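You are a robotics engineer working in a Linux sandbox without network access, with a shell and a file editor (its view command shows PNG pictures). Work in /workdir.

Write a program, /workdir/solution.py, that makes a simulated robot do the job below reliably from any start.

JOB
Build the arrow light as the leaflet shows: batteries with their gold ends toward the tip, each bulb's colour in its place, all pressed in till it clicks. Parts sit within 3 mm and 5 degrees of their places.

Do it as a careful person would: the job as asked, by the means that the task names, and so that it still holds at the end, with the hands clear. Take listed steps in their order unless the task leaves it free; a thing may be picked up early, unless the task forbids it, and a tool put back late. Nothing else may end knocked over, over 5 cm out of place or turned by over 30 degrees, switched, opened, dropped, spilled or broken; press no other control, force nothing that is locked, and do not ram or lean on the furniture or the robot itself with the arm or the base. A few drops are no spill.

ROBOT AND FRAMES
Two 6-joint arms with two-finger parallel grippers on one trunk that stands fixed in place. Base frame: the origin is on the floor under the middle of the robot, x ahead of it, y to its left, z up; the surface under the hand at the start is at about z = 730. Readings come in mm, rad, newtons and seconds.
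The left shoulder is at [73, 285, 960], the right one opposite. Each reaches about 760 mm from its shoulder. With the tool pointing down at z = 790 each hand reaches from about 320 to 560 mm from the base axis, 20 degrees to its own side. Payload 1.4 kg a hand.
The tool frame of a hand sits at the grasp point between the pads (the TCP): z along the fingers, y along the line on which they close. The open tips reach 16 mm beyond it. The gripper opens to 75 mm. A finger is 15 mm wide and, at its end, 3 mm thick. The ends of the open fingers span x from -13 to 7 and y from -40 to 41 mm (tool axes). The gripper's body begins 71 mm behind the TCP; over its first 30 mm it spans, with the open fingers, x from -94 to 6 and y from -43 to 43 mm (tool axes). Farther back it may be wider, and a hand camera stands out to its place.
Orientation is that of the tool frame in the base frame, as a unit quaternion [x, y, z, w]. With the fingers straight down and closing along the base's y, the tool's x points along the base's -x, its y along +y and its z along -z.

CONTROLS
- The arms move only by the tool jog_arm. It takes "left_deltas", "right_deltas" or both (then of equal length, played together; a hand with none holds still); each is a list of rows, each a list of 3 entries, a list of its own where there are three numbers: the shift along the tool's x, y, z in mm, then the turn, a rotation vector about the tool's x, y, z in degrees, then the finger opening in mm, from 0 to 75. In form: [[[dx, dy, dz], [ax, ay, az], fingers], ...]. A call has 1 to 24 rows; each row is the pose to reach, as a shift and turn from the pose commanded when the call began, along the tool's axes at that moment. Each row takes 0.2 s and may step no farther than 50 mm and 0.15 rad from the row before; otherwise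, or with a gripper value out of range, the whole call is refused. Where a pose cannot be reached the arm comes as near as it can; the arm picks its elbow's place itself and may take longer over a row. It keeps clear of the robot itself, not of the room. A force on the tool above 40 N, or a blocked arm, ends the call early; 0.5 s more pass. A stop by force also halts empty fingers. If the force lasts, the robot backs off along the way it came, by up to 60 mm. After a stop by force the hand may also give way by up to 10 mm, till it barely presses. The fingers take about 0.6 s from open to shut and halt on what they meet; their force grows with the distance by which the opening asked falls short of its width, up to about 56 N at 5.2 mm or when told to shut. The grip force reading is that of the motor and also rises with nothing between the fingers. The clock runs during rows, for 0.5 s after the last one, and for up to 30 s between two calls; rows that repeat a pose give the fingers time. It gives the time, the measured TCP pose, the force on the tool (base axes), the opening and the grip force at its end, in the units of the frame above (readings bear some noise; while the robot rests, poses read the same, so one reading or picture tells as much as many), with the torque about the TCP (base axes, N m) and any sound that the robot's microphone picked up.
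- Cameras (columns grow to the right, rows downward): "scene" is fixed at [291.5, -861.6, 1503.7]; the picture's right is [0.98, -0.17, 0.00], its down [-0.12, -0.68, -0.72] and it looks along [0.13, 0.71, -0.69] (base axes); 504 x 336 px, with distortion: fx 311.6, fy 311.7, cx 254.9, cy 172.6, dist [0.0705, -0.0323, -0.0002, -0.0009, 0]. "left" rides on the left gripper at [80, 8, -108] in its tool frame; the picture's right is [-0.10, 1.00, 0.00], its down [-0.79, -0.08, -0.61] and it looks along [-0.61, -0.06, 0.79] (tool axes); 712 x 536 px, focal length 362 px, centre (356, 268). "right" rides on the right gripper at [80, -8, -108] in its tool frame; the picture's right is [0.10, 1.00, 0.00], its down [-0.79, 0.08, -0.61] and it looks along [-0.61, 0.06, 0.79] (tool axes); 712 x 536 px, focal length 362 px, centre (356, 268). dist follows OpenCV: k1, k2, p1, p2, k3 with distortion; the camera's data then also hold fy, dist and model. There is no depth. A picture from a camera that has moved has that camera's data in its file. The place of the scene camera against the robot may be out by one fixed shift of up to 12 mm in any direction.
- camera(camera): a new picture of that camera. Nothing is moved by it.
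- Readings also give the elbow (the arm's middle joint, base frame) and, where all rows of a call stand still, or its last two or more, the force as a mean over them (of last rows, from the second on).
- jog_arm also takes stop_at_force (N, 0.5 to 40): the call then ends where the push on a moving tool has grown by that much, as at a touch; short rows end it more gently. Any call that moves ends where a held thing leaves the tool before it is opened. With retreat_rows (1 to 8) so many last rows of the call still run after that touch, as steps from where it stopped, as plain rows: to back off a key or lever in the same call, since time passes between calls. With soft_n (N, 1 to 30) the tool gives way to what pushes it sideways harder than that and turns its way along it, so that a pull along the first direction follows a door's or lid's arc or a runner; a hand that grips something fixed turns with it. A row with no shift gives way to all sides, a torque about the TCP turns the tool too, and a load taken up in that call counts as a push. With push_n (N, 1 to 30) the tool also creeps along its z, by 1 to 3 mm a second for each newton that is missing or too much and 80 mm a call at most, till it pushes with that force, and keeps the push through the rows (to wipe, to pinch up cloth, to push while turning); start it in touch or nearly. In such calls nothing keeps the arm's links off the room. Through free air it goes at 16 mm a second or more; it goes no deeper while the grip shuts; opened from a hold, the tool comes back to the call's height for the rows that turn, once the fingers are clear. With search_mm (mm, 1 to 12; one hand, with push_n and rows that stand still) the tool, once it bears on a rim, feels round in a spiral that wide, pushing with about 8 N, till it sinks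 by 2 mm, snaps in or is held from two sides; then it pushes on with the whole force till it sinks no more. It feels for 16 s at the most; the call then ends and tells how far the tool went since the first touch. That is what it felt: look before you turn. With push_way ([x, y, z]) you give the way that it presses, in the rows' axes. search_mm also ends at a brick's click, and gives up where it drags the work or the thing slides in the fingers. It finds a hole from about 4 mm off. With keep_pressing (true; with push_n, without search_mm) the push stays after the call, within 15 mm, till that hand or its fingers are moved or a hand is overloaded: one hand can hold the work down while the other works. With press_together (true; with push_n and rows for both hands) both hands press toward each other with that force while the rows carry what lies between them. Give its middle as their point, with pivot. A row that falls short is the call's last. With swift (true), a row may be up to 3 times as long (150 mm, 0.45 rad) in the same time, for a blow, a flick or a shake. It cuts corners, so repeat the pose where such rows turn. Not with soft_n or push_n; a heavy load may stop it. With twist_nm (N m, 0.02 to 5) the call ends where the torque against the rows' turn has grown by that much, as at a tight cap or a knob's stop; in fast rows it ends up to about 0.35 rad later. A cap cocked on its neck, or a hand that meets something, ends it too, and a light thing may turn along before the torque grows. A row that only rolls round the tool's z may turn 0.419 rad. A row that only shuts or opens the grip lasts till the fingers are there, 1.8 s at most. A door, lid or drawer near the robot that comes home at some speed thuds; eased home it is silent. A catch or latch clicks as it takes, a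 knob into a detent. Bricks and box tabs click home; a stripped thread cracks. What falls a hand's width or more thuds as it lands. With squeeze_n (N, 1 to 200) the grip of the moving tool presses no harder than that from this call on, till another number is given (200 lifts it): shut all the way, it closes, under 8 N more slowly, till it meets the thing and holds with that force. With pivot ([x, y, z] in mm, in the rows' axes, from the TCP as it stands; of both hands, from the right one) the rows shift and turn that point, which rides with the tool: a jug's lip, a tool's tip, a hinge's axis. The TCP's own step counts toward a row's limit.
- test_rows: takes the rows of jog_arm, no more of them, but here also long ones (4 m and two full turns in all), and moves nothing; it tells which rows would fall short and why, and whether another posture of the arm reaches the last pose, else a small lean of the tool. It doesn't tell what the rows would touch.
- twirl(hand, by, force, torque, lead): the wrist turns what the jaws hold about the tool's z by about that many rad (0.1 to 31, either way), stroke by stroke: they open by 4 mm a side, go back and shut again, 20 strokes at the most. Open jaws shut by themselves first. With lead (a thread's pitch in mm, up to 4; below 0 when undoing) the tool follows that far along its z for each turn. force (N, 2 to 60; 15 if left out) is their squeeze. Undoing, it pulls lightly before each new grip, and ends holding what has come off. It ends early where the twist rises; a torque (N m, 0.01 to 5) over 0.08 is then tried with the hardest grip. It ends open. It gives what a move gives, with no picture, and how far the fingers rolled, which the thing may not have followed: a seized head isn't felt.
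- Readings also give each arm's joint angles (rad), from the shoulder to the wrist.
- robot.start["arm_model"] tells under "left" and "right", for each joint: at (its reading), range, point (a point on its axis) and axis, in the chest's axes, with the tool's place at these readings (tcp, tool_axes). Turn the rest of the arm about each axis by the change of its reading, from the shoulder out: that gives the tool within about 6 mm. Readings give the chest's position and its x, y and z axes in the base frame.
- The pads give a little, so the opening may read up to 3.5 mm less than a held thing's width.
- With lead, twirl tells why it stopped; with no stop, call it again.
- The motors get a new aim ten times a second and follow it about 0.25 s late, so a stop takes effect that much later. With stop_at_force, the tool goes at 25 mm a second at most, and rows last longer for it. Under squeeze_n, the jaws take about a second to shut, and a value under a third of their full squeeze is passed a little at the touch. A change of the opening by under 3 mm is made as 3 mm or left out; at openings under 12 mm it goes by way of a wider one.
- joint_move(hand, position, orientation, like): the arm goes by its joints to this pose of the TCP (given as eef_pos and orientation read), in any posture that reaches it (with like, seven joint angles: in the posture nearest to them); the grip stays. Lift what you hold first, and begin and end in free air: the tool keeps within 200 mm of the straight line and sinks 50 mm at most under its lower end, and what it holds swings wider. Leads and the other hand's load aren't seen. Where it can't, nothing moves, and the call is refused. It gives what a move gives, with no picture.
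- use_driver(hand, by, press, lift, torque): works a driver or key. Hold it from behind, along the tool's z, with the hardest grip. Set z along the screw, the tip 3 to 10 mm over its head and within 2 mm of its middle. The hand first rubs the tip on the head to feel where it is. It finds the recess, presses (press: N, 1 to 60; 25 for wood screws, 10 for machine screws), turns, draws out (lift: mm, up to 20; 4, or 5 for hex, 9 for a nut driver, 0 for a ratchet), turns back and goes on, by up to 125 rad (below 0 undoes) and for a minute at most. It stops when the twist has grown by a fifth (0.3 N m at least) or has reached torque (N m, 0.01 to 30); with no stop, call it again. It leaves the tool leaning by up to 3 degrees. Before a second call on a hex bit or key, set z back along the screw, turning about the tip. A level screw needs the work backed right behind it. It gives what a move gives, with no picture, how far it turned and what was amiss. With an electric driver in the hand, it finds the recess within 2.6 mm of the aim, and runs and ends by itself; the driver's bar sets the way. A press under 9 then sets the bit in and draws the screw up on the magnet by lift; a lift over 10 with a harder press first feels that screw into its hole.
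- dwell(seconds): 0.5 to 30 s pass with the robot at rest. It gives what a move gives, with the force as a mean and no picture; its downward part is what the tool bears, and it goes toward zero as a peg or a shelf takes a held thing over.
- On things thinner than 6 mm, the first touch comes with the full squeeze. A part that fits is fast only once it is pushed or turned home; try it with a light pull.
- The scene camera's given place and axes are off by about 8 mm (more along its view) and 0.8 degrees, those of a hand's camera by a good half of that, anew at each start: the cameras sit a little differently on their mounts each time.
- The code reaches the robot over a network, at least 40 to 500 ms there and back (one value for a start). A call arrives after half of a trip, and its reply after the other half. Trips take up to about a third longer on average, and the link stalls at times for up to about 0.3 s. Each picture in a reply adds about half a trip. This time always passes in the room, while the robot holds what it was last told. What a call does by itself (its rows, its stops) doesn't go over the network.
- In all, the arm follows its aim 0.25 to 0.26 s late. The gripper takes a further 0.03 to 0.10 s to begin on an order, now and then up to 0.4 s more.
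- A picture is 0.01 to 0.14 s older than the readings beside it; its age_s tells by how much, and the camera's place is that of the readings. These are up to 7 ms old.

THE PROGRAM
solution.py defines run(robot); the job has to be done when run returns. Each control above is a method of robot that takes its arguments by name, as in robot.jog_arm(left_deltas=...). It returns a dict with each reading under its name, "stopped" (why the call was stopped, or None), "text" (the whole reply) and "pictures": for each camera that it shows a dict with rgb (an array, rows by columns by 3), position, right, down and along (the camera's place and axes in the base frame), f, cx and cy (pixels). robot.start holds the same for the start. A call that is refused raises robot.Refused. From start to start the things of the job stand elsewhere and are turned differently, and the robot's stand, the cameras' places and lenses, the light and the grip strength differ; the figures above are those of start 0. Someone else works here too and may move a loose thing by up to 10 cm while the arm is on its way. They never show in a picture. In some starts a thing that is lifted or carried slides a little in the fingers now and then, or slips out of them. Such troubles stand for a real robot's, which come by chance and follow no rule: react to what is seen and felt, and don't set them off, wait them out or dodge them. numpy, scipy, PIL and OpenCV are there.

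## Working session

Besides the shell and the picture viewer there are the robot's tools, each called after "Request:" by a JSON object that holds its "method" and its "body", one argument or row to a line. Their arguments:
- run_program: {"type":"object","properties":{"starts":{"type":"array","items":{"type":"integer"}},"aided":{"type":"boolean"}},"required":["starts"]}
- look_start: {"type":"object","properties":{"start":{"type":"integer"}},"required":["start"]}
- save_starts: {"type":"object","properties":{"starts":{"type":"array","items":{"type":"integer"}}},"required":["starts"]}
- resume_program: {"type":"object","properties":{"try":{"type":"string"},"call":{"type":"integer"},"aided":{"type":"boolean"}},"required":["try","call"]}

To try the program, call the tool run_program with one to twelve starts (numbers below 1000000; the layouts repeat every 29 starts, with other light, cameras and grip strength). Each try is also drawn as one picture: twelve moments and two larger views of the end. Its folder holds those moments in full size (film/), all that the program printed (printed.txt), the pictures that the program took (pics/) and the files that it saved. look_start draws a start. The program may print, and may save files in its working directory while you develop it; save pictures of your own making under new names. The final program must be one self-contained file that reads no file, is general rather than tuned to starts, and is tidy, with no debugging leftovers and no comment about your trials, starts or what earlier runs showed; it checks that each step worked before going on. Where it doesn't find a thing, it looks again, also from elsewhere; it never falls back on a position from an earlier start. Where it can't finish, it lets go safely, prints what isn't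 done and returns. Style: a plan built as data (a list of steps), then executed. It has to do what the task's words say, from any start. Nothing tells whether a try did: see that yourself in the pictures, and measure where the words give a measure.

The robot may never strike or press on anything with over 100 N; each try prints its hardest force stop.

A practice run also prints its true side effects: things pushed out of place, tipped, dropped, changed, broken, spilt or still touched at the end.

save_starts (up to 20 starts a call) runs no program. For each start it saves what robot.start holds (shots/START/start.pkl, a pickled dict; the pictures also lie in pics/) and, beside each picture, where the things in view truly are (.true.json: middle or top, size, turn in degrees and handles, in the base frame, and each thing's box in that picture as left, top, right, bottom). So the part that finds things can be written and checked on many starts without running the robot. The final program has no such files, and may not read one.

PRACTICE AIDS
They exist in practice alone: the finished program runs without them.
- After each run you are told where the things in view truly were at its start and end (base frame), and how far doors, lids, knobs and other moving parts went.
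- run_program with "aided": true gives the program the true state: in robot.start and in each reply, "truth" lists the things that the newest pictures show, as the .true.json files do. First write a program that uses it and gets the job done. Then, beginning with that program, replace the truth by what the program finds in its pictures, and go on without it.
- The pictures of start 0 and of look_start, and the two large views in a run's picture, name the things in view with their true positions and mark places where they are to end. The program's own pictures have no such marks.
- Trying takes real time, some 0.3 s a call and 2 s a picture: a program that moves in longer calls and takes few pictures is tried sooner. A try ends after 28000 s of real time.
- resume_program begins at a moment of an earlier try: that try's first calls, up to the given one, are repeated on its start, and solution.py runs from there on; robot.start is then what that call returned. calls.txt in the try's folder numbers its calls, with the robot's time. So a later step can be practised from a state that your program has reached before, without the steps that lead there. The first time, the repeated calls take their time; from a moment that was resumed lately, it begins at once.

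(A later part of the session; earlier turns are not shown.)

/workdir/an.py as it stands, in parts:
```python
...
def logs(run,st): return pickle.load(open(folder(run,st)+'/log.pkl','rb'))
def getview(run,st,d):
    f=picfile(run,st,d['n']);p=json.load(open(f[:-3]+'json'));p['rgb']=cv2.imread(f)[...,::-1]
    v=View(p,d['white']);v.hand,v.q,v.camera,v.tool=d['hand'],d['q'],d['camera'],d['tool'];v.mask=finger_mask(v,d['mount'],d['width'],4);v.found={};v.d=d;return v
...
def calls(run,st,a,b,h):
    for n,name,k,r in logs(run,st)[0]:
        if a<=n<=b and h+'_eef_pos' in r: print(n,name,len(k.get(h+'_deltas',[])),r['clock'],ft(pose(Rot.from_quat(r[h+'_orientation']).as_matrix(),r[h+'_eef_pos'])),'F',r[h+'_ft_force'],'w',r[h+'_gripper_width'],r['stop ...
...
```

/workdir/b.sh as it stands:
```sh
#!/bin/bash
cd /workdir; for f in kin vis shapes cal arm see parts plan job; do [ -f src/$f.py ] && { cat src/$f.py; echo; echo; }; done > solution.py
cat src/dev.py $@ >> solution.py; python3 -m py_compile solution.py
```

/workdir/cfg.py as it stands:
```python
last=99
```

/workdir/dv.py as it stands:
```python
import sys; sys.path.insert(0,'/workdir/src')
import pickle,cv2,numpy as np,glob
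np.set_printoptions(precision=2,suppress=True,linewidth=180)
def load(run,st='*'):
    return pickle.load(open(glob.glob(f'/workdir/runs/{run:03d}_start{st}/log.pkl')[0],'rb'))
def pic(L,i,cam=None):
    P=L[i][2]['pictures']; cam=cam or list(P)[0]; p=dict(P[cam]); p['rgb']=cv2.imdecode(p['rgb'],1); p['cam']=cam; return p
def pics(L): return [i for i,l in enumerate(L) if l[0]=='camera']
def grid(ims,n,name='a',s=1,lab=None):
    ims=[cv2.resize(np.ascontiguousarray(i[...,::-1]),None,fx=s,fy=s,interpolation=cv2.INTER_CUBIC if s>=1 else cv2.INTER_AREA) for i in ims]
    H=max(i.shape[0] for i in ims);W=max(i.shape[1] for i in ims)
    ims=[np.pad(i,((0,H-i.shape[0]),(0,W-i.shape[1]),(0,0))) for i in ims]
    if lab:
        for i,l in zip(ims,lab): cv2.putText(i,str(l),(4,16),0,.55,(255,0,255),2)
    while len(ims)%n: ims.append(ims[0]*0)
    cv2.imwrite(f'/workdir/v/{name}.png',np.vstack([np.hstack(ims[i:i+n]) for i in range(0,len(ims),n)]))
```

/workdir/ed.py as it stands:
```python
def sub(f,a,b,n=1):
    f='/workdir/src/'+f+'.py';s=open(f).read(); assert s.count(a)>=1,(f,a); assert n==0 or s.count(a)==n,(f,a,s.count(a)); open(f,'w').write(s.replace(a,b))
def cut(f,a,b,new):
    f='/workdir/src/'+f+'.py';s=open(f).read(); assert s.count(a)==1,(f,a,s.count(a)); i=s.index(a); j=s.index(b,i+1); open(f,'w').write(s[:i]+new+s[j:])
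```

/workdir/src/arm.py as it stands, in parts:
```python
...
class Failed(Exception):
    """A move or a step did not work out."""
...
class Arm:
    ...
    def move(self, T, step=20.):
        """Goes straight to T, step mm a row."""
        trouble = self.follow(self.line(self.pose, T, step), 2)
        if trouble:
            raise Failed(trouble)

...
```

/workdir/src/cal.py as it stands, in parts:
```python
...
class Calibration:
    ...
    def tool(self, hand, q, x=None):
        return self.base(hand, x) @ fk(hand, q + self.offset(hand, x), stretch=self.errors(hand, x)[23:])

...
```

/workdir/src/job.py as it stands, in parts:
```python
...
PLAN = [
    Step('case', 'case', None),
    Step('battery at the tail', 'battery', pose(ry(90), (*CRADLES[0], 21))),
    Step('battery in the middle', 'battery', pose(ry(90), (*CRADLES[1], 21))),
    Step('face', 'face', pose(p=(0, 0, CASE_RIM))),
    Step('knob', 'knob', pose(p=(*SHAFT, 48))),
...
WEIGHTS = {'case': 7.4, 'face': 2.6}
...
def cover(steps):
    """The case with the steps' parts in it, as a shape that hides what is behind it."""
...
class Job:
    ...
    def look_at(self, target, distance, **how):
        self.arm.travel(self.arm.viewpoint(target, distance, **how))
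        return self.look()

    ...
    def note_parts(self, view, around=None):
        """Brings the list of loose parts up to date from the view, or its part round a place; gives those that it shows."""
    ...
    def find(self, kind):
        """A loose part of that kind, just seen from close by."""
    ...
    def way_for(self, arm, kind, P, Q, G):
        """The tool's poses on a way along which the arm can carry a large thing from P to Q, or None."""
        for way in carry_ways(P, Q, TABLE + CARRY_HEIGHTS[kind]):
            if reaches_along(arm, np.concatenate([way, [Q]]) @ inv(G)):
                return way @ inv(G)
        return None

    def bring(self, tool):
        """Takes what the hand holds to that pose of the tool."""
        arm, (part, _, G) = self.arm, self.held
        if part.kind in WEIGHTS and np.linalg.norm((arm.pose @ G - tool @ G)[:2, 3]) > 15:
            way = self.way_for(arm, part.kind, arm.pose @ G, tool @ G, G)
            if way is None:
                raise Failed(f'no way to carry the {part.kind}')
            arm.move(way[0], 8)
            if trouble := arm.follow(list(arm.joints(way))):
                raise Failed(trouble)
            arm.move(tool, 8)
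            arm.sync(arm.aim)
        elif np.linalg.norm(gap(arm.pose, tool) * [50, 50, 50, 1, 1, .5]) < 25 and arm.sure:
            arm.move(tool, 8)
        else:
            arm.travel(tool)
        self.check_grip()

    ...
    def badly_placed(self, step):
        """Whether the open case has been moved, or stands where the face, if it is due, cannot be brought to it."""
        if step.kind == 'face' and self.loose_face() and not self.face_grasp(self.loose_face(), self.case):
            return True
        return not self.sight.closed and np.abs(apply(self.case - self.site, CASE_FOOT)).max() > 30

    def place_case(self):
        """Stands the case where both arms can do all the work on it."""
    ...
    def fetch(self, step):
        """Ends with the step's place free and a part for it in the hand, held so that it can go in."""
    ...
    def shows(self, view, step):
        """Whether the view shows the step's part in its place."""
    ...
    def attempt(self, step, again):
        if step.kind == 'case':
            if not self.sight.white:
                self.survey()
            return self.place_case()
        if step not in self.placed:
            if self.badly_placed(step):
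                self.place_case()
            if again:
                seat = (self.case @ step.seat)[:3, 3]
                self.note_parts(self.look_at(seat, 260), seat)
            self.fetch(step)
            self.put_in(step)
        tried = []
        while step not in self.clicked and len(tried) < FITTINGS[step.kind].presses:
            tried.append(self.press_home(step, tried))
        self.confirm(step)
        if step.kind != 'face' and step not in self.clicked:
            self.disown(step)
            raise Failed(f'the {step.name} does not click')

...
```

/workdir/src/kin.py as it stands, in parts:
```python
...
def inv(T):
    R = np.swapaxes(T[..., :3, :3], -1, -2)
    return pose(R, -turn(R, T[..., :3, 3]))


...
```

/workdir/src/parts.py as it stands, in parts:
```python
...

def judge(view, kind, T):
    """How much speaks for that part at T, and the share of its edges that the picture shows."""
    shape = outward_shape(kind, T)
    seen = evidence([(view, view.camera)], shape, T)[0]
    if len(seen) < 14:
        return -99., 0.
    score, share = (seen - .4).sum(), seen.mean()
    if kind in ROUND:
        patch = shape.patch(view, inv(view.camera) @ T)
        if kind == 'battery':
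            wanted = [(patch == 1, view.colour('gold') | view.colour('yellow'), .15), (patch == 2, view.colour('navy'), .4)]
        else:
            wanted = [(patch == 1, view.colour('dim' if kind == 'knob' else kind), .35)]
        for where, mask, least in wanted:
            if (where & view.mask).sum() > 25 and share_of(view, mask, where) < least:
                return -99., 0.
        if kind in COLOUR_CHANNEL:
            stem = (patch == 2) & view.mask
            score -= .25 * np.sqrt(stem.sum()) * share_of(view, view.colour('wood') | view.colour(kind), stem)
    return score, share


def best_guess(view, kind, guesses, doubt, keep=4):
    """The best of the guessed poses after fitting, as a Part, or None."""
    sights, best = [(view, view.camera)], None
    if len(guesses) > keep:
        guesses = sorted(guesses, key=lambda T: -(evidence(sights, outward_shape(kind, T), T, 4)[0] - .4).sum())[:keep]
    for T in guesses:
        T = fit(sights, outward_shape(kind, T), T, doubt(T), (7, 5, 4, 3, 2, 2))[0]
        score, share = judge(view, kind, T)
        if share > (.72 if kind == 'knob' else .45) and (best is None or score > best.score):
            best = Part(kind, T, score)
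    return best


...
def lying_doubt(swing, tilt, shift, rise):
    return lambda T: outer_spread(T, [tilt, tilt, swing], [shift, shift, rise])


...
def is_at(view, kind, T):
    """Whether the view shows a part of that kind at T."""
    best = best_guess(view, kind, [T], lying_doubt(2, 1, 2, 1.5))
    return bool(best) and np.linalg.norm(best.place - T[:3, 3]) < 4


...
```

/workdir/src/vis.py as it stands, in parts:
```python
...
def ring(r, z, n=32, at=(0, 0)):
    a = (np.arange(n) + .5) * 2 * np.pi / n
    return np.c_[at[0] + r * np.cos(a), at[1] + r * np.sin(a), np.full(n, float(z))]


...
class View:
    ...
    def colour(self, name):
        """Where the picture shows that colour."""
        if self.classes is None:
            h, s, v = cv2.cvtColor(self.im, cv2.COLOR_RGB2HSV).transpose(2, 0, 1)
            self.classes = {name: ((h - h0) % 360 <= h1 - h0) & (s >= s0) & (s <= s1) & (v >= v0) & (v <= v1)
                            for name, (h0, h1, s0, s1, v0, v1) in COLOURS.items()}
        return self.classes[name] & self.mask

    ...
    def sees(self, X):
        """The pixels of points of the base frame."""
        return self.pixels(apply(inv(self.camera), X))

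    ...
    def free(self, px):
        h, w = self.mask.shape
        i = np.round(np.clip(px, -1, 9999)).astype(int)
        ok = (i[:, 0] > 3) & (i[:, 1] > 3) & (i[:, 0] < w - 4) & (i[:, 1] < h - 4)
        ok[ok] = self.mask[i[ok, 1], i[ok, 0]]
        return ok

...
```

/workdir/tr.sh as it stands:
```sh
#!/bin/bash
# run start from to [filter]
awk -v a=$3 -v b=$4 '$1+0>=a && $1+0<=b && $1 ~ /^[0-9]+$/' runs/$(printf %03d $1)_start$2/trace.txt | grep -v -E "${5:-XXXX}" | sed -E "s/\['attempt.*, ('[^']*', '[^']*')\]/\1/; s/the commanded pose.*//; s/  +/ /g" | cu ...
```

```bash
cd /workdir && python3 - <<'EOF'
exec(open('ed.py').read())
sub('parts','''def judge(view, kind, T):
    """How much speaks for that part at T, and the share of its edges that the picture shows."""''','''def judge(view, kind, T, tint=.35):
    """How much speaks for that part at T, and the share of its edges that the picture shows.

    A bulb or the knob has to show its colour over the share tint."""''')
sub('parts',"view.colour('dim' if kind == 'knob' else kind), .35)]","view.colour('dim' if kind == 'knob' else kind), tint)]")
sub('parts',"def best_guess(view, kind, guesses, doubt, keep=4):","def best_guess(view, kind, guesses, doubt, keep=4, tint=.35):")
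sub('parts',"        score, share = judge(view, kind, T)\n        if share > (.72","        score, share = judge(view, kind, T, tint)\n        if share > (.72")
sub('parts','''    """Whether the view shows a part of that kind at T."""
    best = best_guess(view, kind, [T], lying_doubt(2, 1, 2, 1.5))''','''    """Whether the view shows a part of that kind at T. From above, the knob is mostly white lid."""
    best = best_guess(view, kind, [T], lying_doubt(2, 1, 2, 1.5), tint=.1 if kind == 'knob' else .35)''')
sub('job','''        """Takes what the hand holds to that pose of the tool."""
        arm, (part, _, G) = self.arm, self.held
        if part.kind in WEIGHTS and np.linalg.norm((arm.pose @ G - tool @ G)[:2, 3]) > 15:
            way = self.way_for(arm, part.kind, arm.pose @ G, tool @ G, G)
            if way is None:
                raise Failed(f'no way to carry the {part.kind}')
            arm.move(way[0], 8)''','''        """Takes what the hand holds to that pose of the tool; a large thing stays level where it can."""
        arm, (part, _, G) = self.arm, self.held
        level = part.kind in WEIGHTS and np.linalg.norm((arm.pose @ G - tool @ G)[:2, 3]) > 15
        if level and (way := self.way_for(arm, part.kind, arm.pose @ G, tool @ G, G)) is not None:
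            arm.move(way[0], 8)''')
EOF
./b.sh; cat > t74.py <<'EOF'
exec(open('an.py').read())
# knob at its seat: hits with the knob in, false hits before it is in
import re
hit=[0,0];fal=[0,0]
for run in (39,42):
  for f in sorted(glob.glob(f'runs/{run:03d}_start*')):
    st=int(f.split('start')[1]); tr=open(f+'/trace.txt').read()
    N={int(m[2]):int(m[1]) for m in re.finditer(r'(\d+) +\d+ ======== (\d+)',tr)}
    if 7 not in N: continue
    V=logs(run,st)[1]
    for d in [d for d in V if 'case' in d['found'] and d['closed'] and not d['held'] and (d['n']<=N[4] or N[5]<=d['n']<=N[7])]:
        v=getview(run,st,d); C=d['things']['case']; v.cover=cover([PLAN[3]]),inv(C)@v.camera; T=C@PLAN[4].seat
        if not v.free(v.sees(T[:3,3]+ring(14,0,8))).all(): continue
        r=is_at(v,'knob',T); a=fal if d['n']<=N[4] else hit; a[0]+=r; a[1]+=1
print('hits',hit,'false',fal)
EOF
python3 t74.py; ./tr.sh 42 81 40 110 'height_over'
```

```text
hits [np.int64(48), 48] false [0, 20]
 40 88 survey {'face': '(501.4,430.5,-78.6)', 'case': '(463.4,93.2,-159.4)', 'board': '(511.5,-245.9,-90.0)'}
 40 88 find_case 
 43 120 look r ['case'] (463.4,93.2,-159.4) err[1.4 0.2 0. ] dyaw-0.4
 43 120 move_case (463.4,93.2,-159.4) -> (370.0,20.0,-36.0)
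 47 132 look r ['case'] (463.2,93.2,-159.4) err[1.2 0.2 0. ] dyaw-0.4
 47 132 close_on right case [463.2 93.2 730. ] ax[-0.94, -0.35, -0.0] flat=False s0 err[1.2 0.2 0. ] dyaw-0.4 tool [486.8 60.1 759.5] lean28 roll0 yaw21 cost 6.3 hold (-14.5, 
 48 136 reach [-0.4 0.1 -0.5] F1.0
 49 138 reach [-0.3 0.3 0.1] F0.6
 50 140 close_on width 31.2 G [23.1 39.2 21.1] z[-0.47, -0.0, -0.88] x[0.88, -0.0, -0.47]
 51 144 # STOP stopped in row 12 (right hand): the arm was blocked; 
 51 144 FAILED stopped in row 12 (right hand): the arm was blocked; 
 51 144 recover held True width 31.6
 53 148 # STOP stopped in row 8 (right hand): the arm was blocked; 
 53 148 drop_it 
 55 153 find_case 
 61 164 look r ['case'] (427.7,59.2,-159.7) err[0.7 1.2 0. ] dyaw0.3
 61 164 move_case (427.7,59.2,-159.7) -> (370.0,20.0,-36.0)
 65 177 look r ['case'] (428.3,58.5,-159.9) err[1.3 0.5 0. ] dyaw0.1
 65 177 close_on right case [428.3 58.5 730. ] ax[-0.94, -0.34, -0.0] flat=False s0 err[1.3 0.5 0. ] dyaw0.1 tool [453.2 25.9 757.6] lean10 roll0 yaw20 cost 4.1 hold (-14.5, 3
 66 180 reach [-0.5 0. 1.3] F0.5
 67 182 reach [0. 1. 0.3] F1.6
 68 185 close_on width 31.2 G [16.9 39.3 25.3] z[-0.18, -0.0, -0.98] x[0.98, 0.0, -0.18]
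 75 204 reach [ 0.2 1.9 -2. ] F-8.6
 78 210 find_case 
 81 214 look r ['case'] (370.6,18.6,-36.3) err[-0.4 -1.4 0. ] dyaw-0.3
 81 214 ======== 1 battery at the tail cpu 39
 84 220 look r ['board'] 
 84 220 inspect battery [ 507.4 -174.4 745.5] ax[-0.81, -0.59, 0.0] flat=True s31 err[ 1.4 -0.4 -0.5]
 87 230 look r ['board', 'case'] (371.7,20.0,-36.2) err[ 0.7 -0. 0. ] dyaw-0.2
 87 230 close_on right battery [ 507.8 -174.1 745.6] ax[-0.81, -0.58, 0.0] flat=True s31 err[ 1.8 -0.1 -0.4] tool [ 517.6 -167.1 756.4] lean5 roll0 yaw36 cost 6.5 hold (0, 0, 
 88 233 reach [-0.8 0.1 1.6] F1.2
 89 235 reach [-0.3 1. 1.2] F1.5
 90 237 close_on width 13.3 G [13.5 0. 10.7] z[1.0, 0.0, -0.09] x[0.09, -0.0, 1.0]
 92 240 look r ['board', 'case'] (371.8,20.1,-36.2) err[0.8 0.1 0. ] dyaw-0.2
 92 240 feel w13.3 [14.1 0.1 9.6] z[0.99, -0.01, -0.15] x[0.15, -0.0, 0.99] err[ 0.7 -0.8 1.8]
 92 240 set_aside 
 95 248 look r ['board'] 
 95 248 feel w13.3 [14.1 0.2 8.6] z[0.98, -0.01, -0.19] x[0.19, -0.0, 0.98] err[ 1. -1.7 2.5]
 97 252 reach [-0.5 -0.6 0.6] F0.1
 100 259 set_aside battery [ 280. -290. 737.] ax[0.17, -0.98, 0.0] flat=False s1000
 103 263 look r ['board'] 
 103 263 inspect battery [ 278.5 -289.8 736.7] ax[0.15, -0.99, 0.0] flat=True s29 err[ 0.5 -0.8 -0.3]
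 107 276 look r ['board'] 
 107 276 close_on right battery [ 279.8 -292. 735. ] ax[0.16, -0.99, -0.0] flat=True s29 err[ 1.8 -3. -2. ] tool [ 279.3 -289.1 745.8] lean5 roll0 yaw-81 cost 2.0 hold (0, 0, 
 108 279 reach [ 0.4 -0.1 0.2] F1.6
 109 282 reach [-0.8 0.7 1.2] F4.5
```

```bash
cd /workdir && python3 -c "
exec(open('an.py').read())
calls(42,81,47,56,'right')
for n,name,k,r in logs(42,81)[0]:
  if n in (50,51,53): print(n,r['right_joint angles'],[np.round(x[0],0).tolist() for x in k.get('right_deltas',[])])
"; grep -l "arm was blocked" runs/03[3-9]_start*/trace.txt runs/042*/trace.txt; ./tr.sh 42 83 60 260 'reach|height_over|look' | grep -B3 -A3 FAILED; ./tr.sh 42 84 130 300 'reach|look'
```

```text
48 jog_arm 6 135.6 [480.5  74.8 792.7] lean32 roll2 yaw18 F [0.7, 0.0, 1.0] w 41.0  
49 jog_arm 7 138.0 [480.6  75.3 769.4] lean32 roll2 yaw18 F [0.0, -0.1, 0.6] w 41.0  
50 jog_arm 4 140.0 [480.8  75.3 769.3] lean32 roll2 yaw18 F [-0.2, 2.1, 7.0] w 31.2  
51 jog_arm 12 143.9 [461.9  57.1 785.6] lean27 roll-1 yaw20 F [-1.1, 1.5, -10.0] w 31.6 stopped in row 12 (right hand): the arm was blocked; the commanded pose is now the measured one 
52 joint_move 0 145.0 [461.2  57.2 785. ] lean27 roll-1 yaw20 F [-0.3, 0.2, -7.7] w 31.6  
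53 jog_arm 8 148.1 [449.5  45.6 791. ] lean23 roll-2 yaw20 F [-0.6, 0.3, -8.2] w 31.6 stopped in row 8 (right hand): the arm was blocked; the commanded pose is now the measured one 
54 jog_arm 4 150.0 [449.1  45.4 789.1] lean23 roll-2 yaw20 F [0.8, 0.1, -0.7] w 39.4  
55 jog_arm 8 152.6 [452.5  47.5 838.1] lean24 roll-2 yaw20 F [0.0, -0.8, -0.9] w 39.4  
56 jog_arm 1 153.8 [452.8  47.1 837.6] lean24 roll-2 yaw20 F [-1.0, -1.4, -0.5] w 39.4  
50 [0.754, 1.018, 0.0, 1.211, 0.372, 1.754, 0.375] [[0.0, 0.0, 0.0], [0.0, 0.0, 0.0], [0.0, 0.0, 0.0], [0.0, 0.0, 0.0]]
51 [0.756, 0.976, 0.0, 1.187, 0.555, 1.761, 0.375] [[-32.0, 10.0, -24.0], [-62.0, 19.0, -50.0], [-91.0, 27.0, -78.0], [-93.0, 27.0, -83.0], [-96.0, 27.0, -89.0], [-98.0, 26.0, -94.0], [-100.0, 26.0, -99.0], [-102.0, 26.0, -105.0], [-105.0, 26.0, -110.0], [-107.0, 26.0, -115.0], [-107.0, 26.0, -115.0], [-107.0, 26.0, -115.0]]
53 [0.757, 0.96, 0.0, 1.178, 0.648, 1.765, 0.375] [[-15.0, 3.0, -18.0], [-30.0, 5.0, -37.0], [-32.0, 5.0, -42.0], [-34.0, 5.0, -47.0], [-36.0, 5.0, -51.0], [-38.0, 5.0, -56.0], [-38.0, 5.0, -56.0], [-38.0, 5.0, -56.0]]
runs/033_start17/trace.txt
runs/033_start20/trace.txt
runs/033_start21/trace.txt
runs/033_start23/trace.txt
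runs/033_start3/trace.txt
runs/033_start6/trace.txt
runs/034_start11/trace.txt
runs/034_start16/trace.txt
runs/034_start18/trace.txt
runs/034_start4/trace.txt
runs/036_start34/trace.txt
runs/038_start60/trace.txt
runs/038_start64/trace.txt
runs/042_start81/trace.txt
 62 144 ======== 1 battery at the tail cpu 31
 65 150 inspect battery [ 539.6 -421. 749.6] ax[-0.05, -0.96, 0.28] flat=False s45 err[-0.4 -1. -0.4]
 69 163 close_on right battery [ 539.2 -422.1 752.5] ax[0.0, -0.98, 0.22] flat=False s45 err[-0.8 -2.1 2.5] tool [ 539.3 -433.7 768.8] lean0 roll0 yaw90 cost 8.1 hold (0, 0, 1
 74 172 FAILED the battery is not in the fingers 'close_on:1898', 'check_grip:1912'
 74 172 recover held True width 0.0
 74 172 drop_it 
 82 188 inspect battery [ 477.9 -495.4 745.9] ax[0.87, -0.5, 0.0] flat=True s40 err[-1.1 -0.4 -0.1]
--
 135 281 ======== 2 battery in the middle cpu 43
 138 286 inspect battery [ 539.7 -421. 749.3] ax[-0.05, -0.96, 0.29] flat=False s43 err[-0.3 -1. -0.7]
 141 294 close_on right battery [ 539.1 -420.8 749.4] ax[-0.0, -0.96, 0.28] flat=False s43 err[-0.9 -0.8 -0.6] tool [ 539. -438.2 766.5] lean0 roll0 yaw-90 cost 8.7 hold (0, 0
 148 306 FAILED the battery is not in the fingers 'close_on:1898', 'check_grip:1912'
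 148 306 recover held True width 20.9
 148 306 drop_it 
 156 321 inspect battery [ 539.7 -421.2 749.2] ax[-0.06, -0.95, 0.31] flat=False s41 err[-0.3 -1.2 -0.8]
 160 333 close_on right battery [ 539.4 -422.6 752.1] ax[-0.05, -0.96, 0.26] flat=False s41 err[-0.6 -2.6 2.1] tool [ 539.4 -435.4 769.2] lean5 roll0 yaw67 cost 13.2 hold (0, 
 166 344 FAILED the battery is not in the fingers 'close_on:1898', 'check_grip:1912'
 166 344 recover held True width 0.0
 166 344 drop_it 
 174 360 inspect battery [ 543.7 -422.7 748.6] ax[-0.13, -0.99, -0.01] flat=False s40 err[ 0.7 -0.7 -1.4]
 130 275 height_over -0.6 F[-0.4 1.3 20.5]
 132 279 press_home clicked False
 132 279 press_home hard 1
 137 289 shows True err[ 0.6 -0.2 -3. ]
 141 295 height_over -0.1 F[-0.8 -0.6 5.3]
 142 296 height_over -0.3 F[-0.8 -0.2 11. ]
 143 297 # heard: snap
 145 300 press_home clicked True
 148 303 shows True err[ 0.6 -0.3 0. ]
 148 303 ======== 2 battery in the middle cpu 47
 151 309 inspect battery [ 470. -487.1 735.8] ax[-0.82, 0.57, -0.0] flat=True s36 err[ 1. -2.1 -1.2]
 154 314 close_on right battery [ 470.9 -485.9 734.8] ax[-0.82, 0.57, 0.01] flat=True s36 err[ 1.9 -0.9 -2.2] tool [ 469.3 -484.8 745.8] lean0 roll0 yaw-34 cost 2.2 hold (0, 0
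 156 319 height_over 4.1 F[-1.2 1. 4.8]
 158 322 close_on width 13.3 G [-2.2 0. 13.9] z[1.0, -0.0, -0.01] x[0.01, 0.0, 1.0]
 160 325 feel w13.2 [ 2.6 -0.1 10.8] z[0.97, -0.01, -0.26] x[0.26, -0.0, 0.97] err[-4.3 1.2 3.2]
 164 336 feel w13.2 [2.6 0. 9.7] z[0.96, -0.0, -0.27] x[0.27, 0.0, 0.96] err[ 1.1 -0.7 -0.6]
 164 336 lower [336. 42.1 767.1] lean16 roll-0 yaw144
 165 340 height_over 1.7 F[ 1.4 -0.3 4.5]
 166 342 height_over 2.0 F[-0.6 -0.2 6. ]
 166 342 lower h2.0 off[ 0.2 -0.9] F[-0.6 -0.2 6. ] search False
 167 342 feel w13.2 [ 2.6 -0.2 9.6] z[0.96, -0.01, -0.27] x[0.27, 0.0, 0.96] err[ 1.5 -0.8 -0.7]
 167 342 miss [-1.9 1.1 0.3] turn [0.1 0.1 0.3]
 170 347 press_home hard 0
 174 352 shows True err[ 3. -1.7 -7. ]
 177 358 height_over 3.8 F[ 1.7 -1.2 5.7]
 178 360 height_over 2.6 F[ 1.4 0.2 10.3]
 179 361 height_over 3.1 F[ 2.1 -1.7 16.4]
 180 362 height_over 3.2 F[ 1.2 -0.2 21.1]
 182 365 press_home clicked False
 182 365 press_home hard 1
 187 375 shows True err[ 4.4 -2.2 -7. ]
 190 380 height_over 4.0 F[-0.2 -0.5 6.3]
 191 382 height_over 4.7 F[ 1.7 0.2 13.7]
 192 383 height_over 5.0 F[ 0.2 -1.4 18. ]
 193 384 height_over 4.6 F[ 0.5 -1. 20.4]
 194 385 height_over 4.5 F[ 0.6 -0.6 25.5]
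 196 388 # STOP stopped in row 3 (right hand): the held thing left the tool; 
 196 388 FAILED stopped in row 3 (right hand): the held thing left the tool; 
 196 388 recover held False width 7.9
 198 391 press_home hard 0
 202 395 shows True err[ 3.4 -2.3 -7. ]
 206 401 height_over 4.6 F[0.6 0. 5.7]
 207 402 height_over 4.8 F[ 1.1 0.1 10.5]
 208 404 height_over 4.3 F[ 0.9 0. 16.7]
 209 405 height_over 4.3 F[ 0.7 0. 21.5]
 211 408 press_home clicked False
 211 408 press_home hard 1
 216 418 shows True err[ 3.8 -0.7 -7. ]
 220 424 height_over 5.9 F[1.6 0.2 7.1]
 221 426 height_over 6.0 F[ 0.6 0. 12.3]
 222 427 height_over 6.7 F[ 0.5 0.2 18.7]
 223 428 height_over 6.1 F[ 0.7 -0.7 22. ]
 224 429 height_over 5.9 F[ 0.7 -0.8 26.3]
 226 433 press_home clicked False
 229 435 shows True err[ 2.7 -1.7 -7. ]
 229 435 disown battery in the middle
 229 435 FAILED the battery in the middle does not click ['attempt:2437']
 229 435 recover held False width 7.9
 235 441 inspect battery [331.3 45.3 757.2] ax[0.81, -0.56, -0.19] flat=False s40 err[-1.7 1.3 -0.8]
 238 445 close_on right battery [329.9 46. 756.1] ax[0.81, -0.55, -0.19] flat=False s40 err[-3.1 2. -1.9] tool [332.3 44.3 766.9] lean5 roll0 yaw146 cost 3.6 hold (0, 0, 0) 14
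 243 453 height_over 0.9 F[ 1.6 1.6 -1.1]
 244 455 FAILED the battery is not in the fingers 'close_on:1898', 'check_grip:1912'
 244 455 recover held True width 21.0
 244 455 drop_it 
 252 465 inspect battery [331.8 45. 751.7] ax[0.82, -0.57, -0.07] flat=False s38 err[-1.2 1. -6.3]
 255 469 close_on right battery [330.5 45.6 757.3] ax[0.81, -0.55, -0.19] flat=False s38 err[-2.5 1.6 -0.7] tool [333.9 43.2 769.2] lean10 roll0 yaw146 cost 6.1 hold (0, 0, 0)
 257 473 height_over 0.9 F[ 0.1 -0.7 0.2]
 258 475 close_on width 13.2 G [-2.1 0. 13.3] z[1.0, 0.0, 0.02] x[-0.02, 0.02, 1.0]
 260 478 feel w13.2 [ 0.8 0. 10.9] z[1.0, -0.01, 0.02] x[-0.02, 0.02, 1.0] err[0.2 0.1 0.8]
 262 480 feel w13.2 [ 0.7 0.1 10.1] z[1.0, -0.01, -0.0] x[0.0, 0.02, 1.0] err[-0.5 0.6 1.6]
 262 480 lower [334.6 42.7 767.1] lean0 roll-1 yaw143
 263 484 height_over 6.6 F[-0.5 -0.5 7.2]
 263 484 height_over 6.6 F[-0.5 -0.5 7.2]
 263 484 lower h6.6 off[-0.7 0.1] F[-0.5 -0.5 7.2] search False
 264 484 feel w13.2 [ 0.7 -0.2 9.6] z[1.0, -0.02, 0.02] x[-0.02, 0.02, 1.0] err[-0.2 0.5 2.6]
 264 484 miss [-1.5 2.2 6.7] turn [0.6 0.8 0.3]
 264 484 lower [336.5 41.2 766.6] lean0 roll-1 yaw143
 265 488 height_over 8.6 F[-0.5 -0.9 7.5]
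 265 488 height_over 8.6 F[-0.5 -0.9 7.5]
 265 488 lower h8.6 off[-1.8 0.5] F[-0.5 -0.9 7.5] search False
 266 488 feel w13.2 [ 0.7 -0.3 9.6] z[1.0, -0.01, 0.02] x[-0.02, 0.01, 1.0] err[-0. -0.1 2.5]
 266 488 miss [-1.7 0.9 6.5] turn [0.8 1.1 0.2]
 266 488 lower [337.6 40.6 766.6] lean0 roll-1 yaw143
 267 491 height_over 8.2 F[ 0.3 -0.3 7. ]
 267 491 height_over 8.2 F[ 0.3 -0.3 7. ]
 267 491 lower h8.2 off[-1.6 -0.2] F[ 0.3 -0.3 7. ] search False
 268 491 feel w13.2 [ 0.7 -0.4 9.5] z[1.0, -0.01, 0.03] x[-0.03, 0.01, 1.0] err[ 0.3 -0.4 2.3]
 268 491 miss [-0.7 -0.1 6.3] turn [ 0.9 1.2 -0. ]
 268 491 lower [338.7 40. 766.5] lean0 roll-1 yaw143
 269 494 height_over 3.7 F[-1.2 -1.2 3.1]
 270 496 height_over 3.7 F[-1.8 -2.4 4.1]
 270 496 lower h3.7 off[-1.2 -0. ] F[-1.8 -2.4 4.1] search False
 271 496 feel w13.2 [ 0.7 -0.7 9.2] z[1.0, 0.02, 0.05] x[-0.05, 0.02, 1.0] err[ 1.1 -0.4 2.5]
 271 496 miss [ 0.9 -0. 2.5] turn [ 1.7 2.4 -1.6]
 274 501 press_home hard 0
 278 505 shows True err[-0.3 0. -6. ]
 281 511 height_over -1.3 F[1.1 0.2 4.1]
 282 512 # heard: snap
 284 515 press_home clicked True
 287 518 shows True err[-0.2 -0. 0. ]
 287 518 ======== 3 face cpu 61
 296 538 inspect face [498.3 355.6 750.9] ax[-0.07, -1.0, -0.01] flat=False s366 err[ 0.3 0.5 -0.1] dyaw-0.7
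 299 543 close_on left face [496.4 355.9 750.1] ax[-0.06, -1.0, 0.0] flat=False s366 err[-1.5 0.9 -0.9] dyaw-0.5 tool [550.6 364.7 773. ] lean0 roll0 yaw-93 cost 1.3 hold (-10
```

```bash
cd /workdir && python3 - <<'EOF'
exec(open('ed.py').read())
sub('job','''            if self.badly_placed(step):
                self.place_case()
            if again:
                seat = (self.case @ step.seat)[:3, 3]
                self.note_parts(self.look_at(seat, 260), seat)
            self.fetch(step)''','''            if again:
                seat = (self.case @ step.seat)[:3, 3]
                self.note_parts(self.look_at(seat, 260), seat)
            if again and step.kind == 'face':
                self.find('face')
            if self.badly_placed(step):
                self.place_case()
            self.fetch(step)''')
EOF
./b.sh; echo "last=3
resume='/workdir/runs/042_start82/c3.pkl'" > cfg.py
```

```text
(no output)
```

Request:
{"method": "resume_program", "body": {
  "try": "042_start82",
  "call": 184,
  "aided": true
}}

```text
start 82: the program ran to its end; ended at 444 s after 64 calls; force stops 0; side effects: none; picture: runs/043_start82/film.png
truly, at the start (base frame, mm): arrow light case middle [463.0, -56.0, 754.0], turned 162.0 degrees; teal arrow face middle [474.0, 265.0, 760.0], turned -89.0 degrees; white party plaque middle [564.0, -455.0, 746.0], turned 86.0 degrees; blue and gold battery middle [670.0, -426.0, 737.0], turned 49.0 degrees; blue and gold battery middle [389.0, -321.0, 737.0], turned -92.0 degrees; red push-in bulb middle [606.0, -576.0, 741.0], turned 5.0 degrees; yellow push-in bulb middle [386.0, -554.0, 741.0], turned 147.0 degrees; blue push-in bulb middle [544.0, -221.0, 741.0], turned 29.0 degrees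; red push-in bulb middle [482.0, -368.0, 762.0], turned -90.0 degrees; yellow push-in bulb middle [301.0, -387.0, 741.0], turned 114.0 degrees; blue push-in bulb middle [466.0, -281.0, 750.0], turned -138.0 degrees; red push-in bulb middle [509.0, -523.0, 750.0], turned 102.0 degrees; yellow push-in bulb middle [569.0, -374.0, 750.0], turned 133.0 degrees; blue push-in bulb middle [590.0, -324.0, 750.0], turned -179.0 degrees; bulb board middle [510.0, -395.0, 741.0], turned -90.0 degrees; arrow face board middle [474.0, 267.0, 740.0], turned -89.0 degrees
truly, at the end (base frame, mm): arrow light case middle [415.0, -81.0, 754.0], turned 120.0 degrees; teal arrow face middle [416.0, -80.0, 773.0], turned 120.0 degrees; white party plaque middle [564.0, -455.0, 746.0], turned 86.0 degrees; red push-in bulb middle [606.0, -576.0, 741.0], turned 5.0 degrees; yellow push-in bulb middle [386.0, -554.0, 741.0], turned 147.0 degrees; blue push-in bulb middle [544.0, -221.0, 741.0], turned 29.0 degrees; red push-in bulb middle [482.0, -368.0, 762.0], turned -90.0 degrees; yellow push-in bulb middle [301.0, -387.0, 741.0], turned 114.0 degrees; blue push-in bulb middle [466.0, -281.0, 750.0], turned -138.0 degrees; red push-in bulb middle [509.0, -523.0, 750.0], turned 102.0 degrees; yellow push-in bulb middle [569.0, -374.0, 750.0], turned 133.0 degrees; blue push-in bulb middle [590.0, -324.0, 750.0], turned -179.0 degrees; bulb board middle [510.0, -395.0, 741.0], turned -90.0 degrees; arrow face board middle [474.0, 267.0, 740.0], turned -89.0 degrees
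face: no way to take the face
review []
clicked 2 clock 444.1 cpu 10
```

Request:
{"method": "resume_program", "body": {
  "try": "042_start82",
  "call": 215,
  "aided": true
}}

```text
start 82: the program ran to its end; ended at 483 s after 71 calls; force stops 0; side effects: none; picture: runs/044_start82/film.png
truly, at the start (base frame, mm): arrow light case middle [463.0, -56.0, 754.0], turned 162.0 degrees; teal arrow face middle [474.0, 265.0, 760.0], turned -89.0 degrees; white party plaque middle [564.0, -455.0, 746.0], turned 86.0 degrees; blue and gold battery middle [670.0, -426.0, 737.0], turned 49.0 degrees; blue and gold battery middle [389.0, -321.0, 737.0], turned -92.0 degrees; red push-in bulb middle [606.0, -576.0, 741.0], turned 5.0 degrees; yellow push-in bulb middle [386.0, -554.0, 741.0], turned 147.0 degrees; blue push-in bulb middle [544.0, -221.0, 741.0], turned 29.0 degrees; red push-in bulb middle [482.0, -368.0, 762.0], turned -90.0 degrees; yellow push-in bulb middle [301.0, -387.0, 741.0], turned 114.0 degrees; blue push-in bulb middle [466.0, -281.0, 750.0], turned -138.0 degrees; red push-in bulb middle [509.0, -523.0, 750.0], turned 102.0 degrees; yellow push-in bulb middle [569.0, -374.0, 750.0], turned 133.0 degrees; blue push-in bulb middle [590.0, -324.0, 750.0], turned -179.0 degrees; bulb board middle [510.0, -395.0, 741.0], turned -90.0 degrees; arrow face board middle [474.0, 267.0, 740.0], turned -89.0 degrees
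truly, at the end (base frame, mm): arrow light case middle [415.0, -81.0, 754.0], turned 120.0 degrees; teal arrow face middle [289.0, -15.0, 765.0], turned -141.0 degrees; white party plaque middle [564.0, -455.0, 746.0], turned 86.0 degrees; blue and gold battery middle [433.0, -111.0, 751.0], turned 120.0 degrees; blue and gold battery middle [462.0, -162.0, 751.0], turned 120.0 degrees; red push-in bulb middle [606.0, -576.0, 741.0], turned 5.0 degrees; yellow push-in bulb middle [386.0, -554.0, 741.0], turned 147.0 degrees; blue push-in bulb middle [544.0, -221.0, 741.0], turned 29.0 degrees; red push-in bulb middle [482.0, -368.0, 762.0], turned -90.0 degrees; yellow push-in bulb middle [301.0, -387.0, 741.0], turned 114.0 degrees; blue push-in bulb middle [466.0, -281.0, 750.0], turned -138.0 degrees; red push-in bulb middle [509.0, -523.0, 750.0], turned 102.0 degrees; yellow push-in bulb middle [569.0, -374.0, 750.0], turned 133.0 degrees; blue push-in bulb middle [590.0, -324.0, 750.0], turned -179.0 degrees; bulb board middle [510.0, -395.0, 741.0], turned -90.0 degrees; arrow face board middle [474.0, 267.0, 740.0], turned -89.0 degrees
face: no way to take the face
face: no room for the case
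face: no room for the case
face: no room for the case
face: no room for the case
face: no room for the case
face: development limit
GAVE UP face
review []
clicked 2 clock 482.7 cpu 36
```

```bash
cd /workdir; cat cfg.py; ls runs | tail -3; ./tr.sh 43 82 184 260 'reach|height_over'; echo; ./tr.sh 44 82 215 290 'reach|height_over'
```

```text
last=3
resume='/workdir/runs/042_start82/c3.pkl'
042_start91
043_start82
044_start82
 184 0 ======== 3 face cpu 2
 195 347 look l [] 
 195 347 inspect face [469.7 266.4 750.9] ax[0.01, -1.0, -0.01] flat=False s403 err[-4.3 1.3 -0.1] dyaw-0.3
 195 347 neighbour_in_the_way face [469.7 266.4 750.9] ax[0.01, -1.0, -0.01] flat=False s403
 195 347 FAILED no way to take the face 'new:2544', 'neighbour_in_the_way:2167'
 195 347 recover held False width 75.0
 198 352 look l ['board', 'case'] (414.2,-80.4,119.9) err[-0.8 0.6 0. ] dyaw-0.1
 201 356 look l [] 
 201 356 inspect face [470.6 266.8 751.1] ax[0.02, -1.0, -0.0] flat=False s411 err[-3.4 1.8 0.1] dyaw-0.1
 204 359 look l [] 
 204 359 inspect face [469.8 264.7 750.3] ax[0.01, -1.0, -0.0] flat=False s411 err[-4.2 -0.4 -0.7] dyaw-0.4
 208 368 look l [] 
 208 368 close_on left face [470.3 268.4 752.2] ax[0.02, -1.0, -0.0] flat=False s411 err[-3.7 3.4 1.2] dyaw0.1 tool [524. 260.7 774.8] lean10 roll0 yaw91 cost 2.7 hold (5, 53.
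 211 374 close_on width 2.4 G [-6.1 53.5 23.9] z[-0.17, -0.0, -0.98] x[0.98, -0.0, -0.17]
 213 376 look l [] 
 213 376 feel w2.4 [-3.5 53.4 23.7] z[-0.17, 0.0, -0.98] x[0.99, 0.0, -0.17] err[-3.9 3.5 2.8] dyaw-0.1
 213 376 find_case 
 216 381 look l ['case'] (414.1,-80.3,119.9) err[-0.9 0.7 0. ] dyaw-0.1
 221 392 look l ['case'] (414.2,-80.4,119.9) err[-0.8 0.6 0. ] dyaw-0.1
 221 392 feel w2.4 [-3.4 53.4 23.8] z[-0.17, 0.01, -0.99] x[0.99, 0.0, -0.17] err[-1.3 0.6 -0.1] dyaw-0.2
 221 392 lower [ 364.1 -100.7 786.3] lean10 roll1 yaw-60
 222 396 lower h10.0 off[ 2.2 -0.2] F[ 2.3 -2.2 6.9] search False
 223 396 look l ['case'] (413.9,-80.2,119.9) err[-1.1 0.8 0. ] dyaw-0.1
 223 396 feel w2.4 [-3.4 53.3 24. ] z[-0.17, 0.01, -0.98] x[0.98, 0.0, -0.17] err[-1.9 0. 1. ] dyaw0.1
 223 396 miss [ 2.3 -0.7 8.9] turn [ 0.6 -0.2 0.2]
 223 396 lower [362.2 -99.4 786.5] lean10 roll1 yaw-60
 224 400 lower h9.7 off[ 3. -0.1] F[-1.1 0.4 5.9] search False
 225 400 look l ['case'] (414.2,-80.5,119.9) err[-0.8 0.5 0. ] dyaw-0.1
 225 400 feel w2.4 [-3.5 53.3 23.8] z[-0.17, 0.01, -0.98] x[0.98, 0.0, -0.17] err[-1.1 -0.3 1.2] dyaw0.0
 225 400 miss [0.9 0.3 9.1] turn [-0.4 -0.8 0.2]
 225 400 lower [361.5 -99.8 786.3] lean10 roll1 yaw-60
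 226 404 lower h9.9 off[1. 2.1] F[-1.7 1.6 4.6] search False
 227 404 look l ['case'] (414.3,-80.7,119.9) err[-0.7 0.3 0. ] dyaw-0.1
 227 404 feel w2.4 [-3.5 53.3 23.8] z[-0.17, 0.01, -0.99] x[0.99, 0.0, -0.17] err[-0.8 -0.1 1.3] dyaw-0.1
 227 404 miss [-2.1 2.6 9.4] turn [ 0.3 -0.5 -0. ]
 227 404 lower [ 362.5 -101.5 786.2] lean10 roll1 yaw-60
 228 407 lower h11.4 off[ 3.1 -0.4] F[ 0.9 -2.5 7. ] search False
 229 407 look l ['case'] (414.1,-80.4,119.9) err[-0.9 0.6 0. ] dyaw-0.1
 229 407 feel w2.4 [-3.5 53.3 23.8] z[-0.17, 0.01, -0.99] x[0.99, 0.0, -0.17] err[-1.2 0.9 0.6] dyaw-0.2
 229 407 miss [ 0.8 -1.8 9.5] turn [ 0.2 -0.6 -0.1]
 229 407 lower [ 361.5 -100.2 786.3] lean10 roll1 yaw-60
 230 411 lower h10.1 off[1.5 0.6] F[0.2 0.5 5.6] search False
 231 411 look l ['case'] (414.2,-80.6,119.9) err[-0.8 0.4 0. ] dyaw-0.1
 231 411 feel w2.4 [-3.4 53.3 23.8] z[-0.17, 0.01, -0.98] x[0.99, 0.0, -0.17] err[-1.2 -0.1 0.7] dyaw0.1
 231 411 miss [-1.3 0.6 9.8] turn [ 0.2 -0.7 0.2]
 231 411 lower [ 362.3 -101.1 786.3] lean10 roll1 yaw-60
 232 414 push (9,) {'search_mm': 5}
 233 426 # STOP stopped in row 3 (left hand): it sank and bears again, or is held from two sides; 
 234 426 lower h1.7 off[4.9 3. ] F[ 0.4 0.4 -2.2] search True
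 235 426 look l ['case'] (414.4,-80.0,119.9) err[-0.6 1. 0. ] dyaw-0.1
 235 426 feel w2.4 [-1.9 53.3 23.6] z[-0.27, 0.02, -0.96] x[0.96, 0.0, -0.27] err[-0.9 0.7 0.3] dyaw-0.1
 235 426 miss [0.7 0.7 0.3] turn [0. 0.3 0. ]
 241 438 look l ['board', 'case'] (414.7,-80.0,119.9) err[-0.3 1. 0. ] dyaw-0.1
 241 438 shows True err[-1.3 -0. 0. ] dyaw-0.1
 244 440 look l ['board', 'case'] (414.7,-80.1,119.9) err[-0.3 0.9 0. ] dyaw-0.1
 244 440 shows True err[-1.3 -0.1 0. ] dyaw-0.1

 215 427 look l ['board', 'case'] (414.3,-80.4,119.9) err[-0.7 0.6 0. ] dyaw-0.1
 218 432 look l ['case'] (414.2,-80.4,119.9) err[-0.8 0.6 0. ] dyaw-0.1
 218 432 inspect face [290.5 -15.4 756.3] ax[-0.77, -0.62, -0.18] flat=False s388 err[-0.9 0.1 -0.1] dyaw-0.2
 218 432 find_case 
 221 437 look l ['board', 'case'] (414.2,-80.4,119.9) err[-0.8 0.6 0. ] dyaw-0.1
 221 437 FAILED no room for the case ['attempt:2430', 'place_case:2053']
 221 437 recover held False width 74.7
 224 440 look l ['board', 'case'] (414.2,-80.4,119.9) err[-0.8 0.6 0. ] dyaw-0.1
 227 444 look l ['case'] (414.1,-80.4,119.9) err[-0.9 0.6 0. ] dyaw-0.1
 227 444 inspect face [290.4 -15.4 756.2] ax[-0.77, -0.62, -0.18] flat=False s390 err[-1.1 0. -0.1] dyaw-0.2
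 227 444 find_case 
 230 449 look l ['board', 'case'] (414.2,-80.3,119.9) err[-0.8 0.7 0. ] dyaw-0.1
 230 449 FAILED no room for the case ['attempt:2430', 'place_case:2053']
 230 449 recover held False width 74.7
 233 452 look l ['board', 'case'] (414.1,-80.4,119.9) err[-0.9 0.6 0. ] dyaw-0.1
 236 457 look l ['case'] (414.1,-80.3,119.9) err[-0.9 0.7 0. ] dyaw-0.1
 236 457 inspect face [290.3 -15.4 756.5] ax[-0.77, -0.62, -0.18] flat=False s388 err[-1.1 0.1 0.1] dyaw-0.2
 236 457 find_case 
 239 462 look l ['board', 'case'] (414.1,-80.3,119.9) err[-0.9 0.7 0. ] dyaw-0.1
 239 462 FAILED no room for the case ['attempt:2430', 'place_case:2053']
 239 462 recover held False width 74.7
 242 465 look l ['board', 'case'] (414.1,-80.3,119.9) err[-0.9 0.7 0. ] dyaw-0.1
 245 469 look l ['case'] (414.0,-80.3,119.9) err[-1. 0.7 0. ] dyaw-0.1
 245 469 inspect face [290.3 -15.3 756.4] ax[-0.77, -0.62, -0.18] flat=False s386 err[-1.2 0.1 0.1] dyaw-0.2
 245 469 find_case 
 248 474 look l ['board', 'case'] (414.0,-80.3,119.9) err[-1. 0.7 0. ] dyaw-0.1
 248 474 FAILED no room for the case ['attempt:2430', 'place_case:2053']
 248 474 recover held False width 74.7
 248 474 recover held False width 74.7
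 251 478 look l ['board', 'case'] (414.0,-80.3,119.9) err[-1. 0.7 0. ] dyaw-0.1
```

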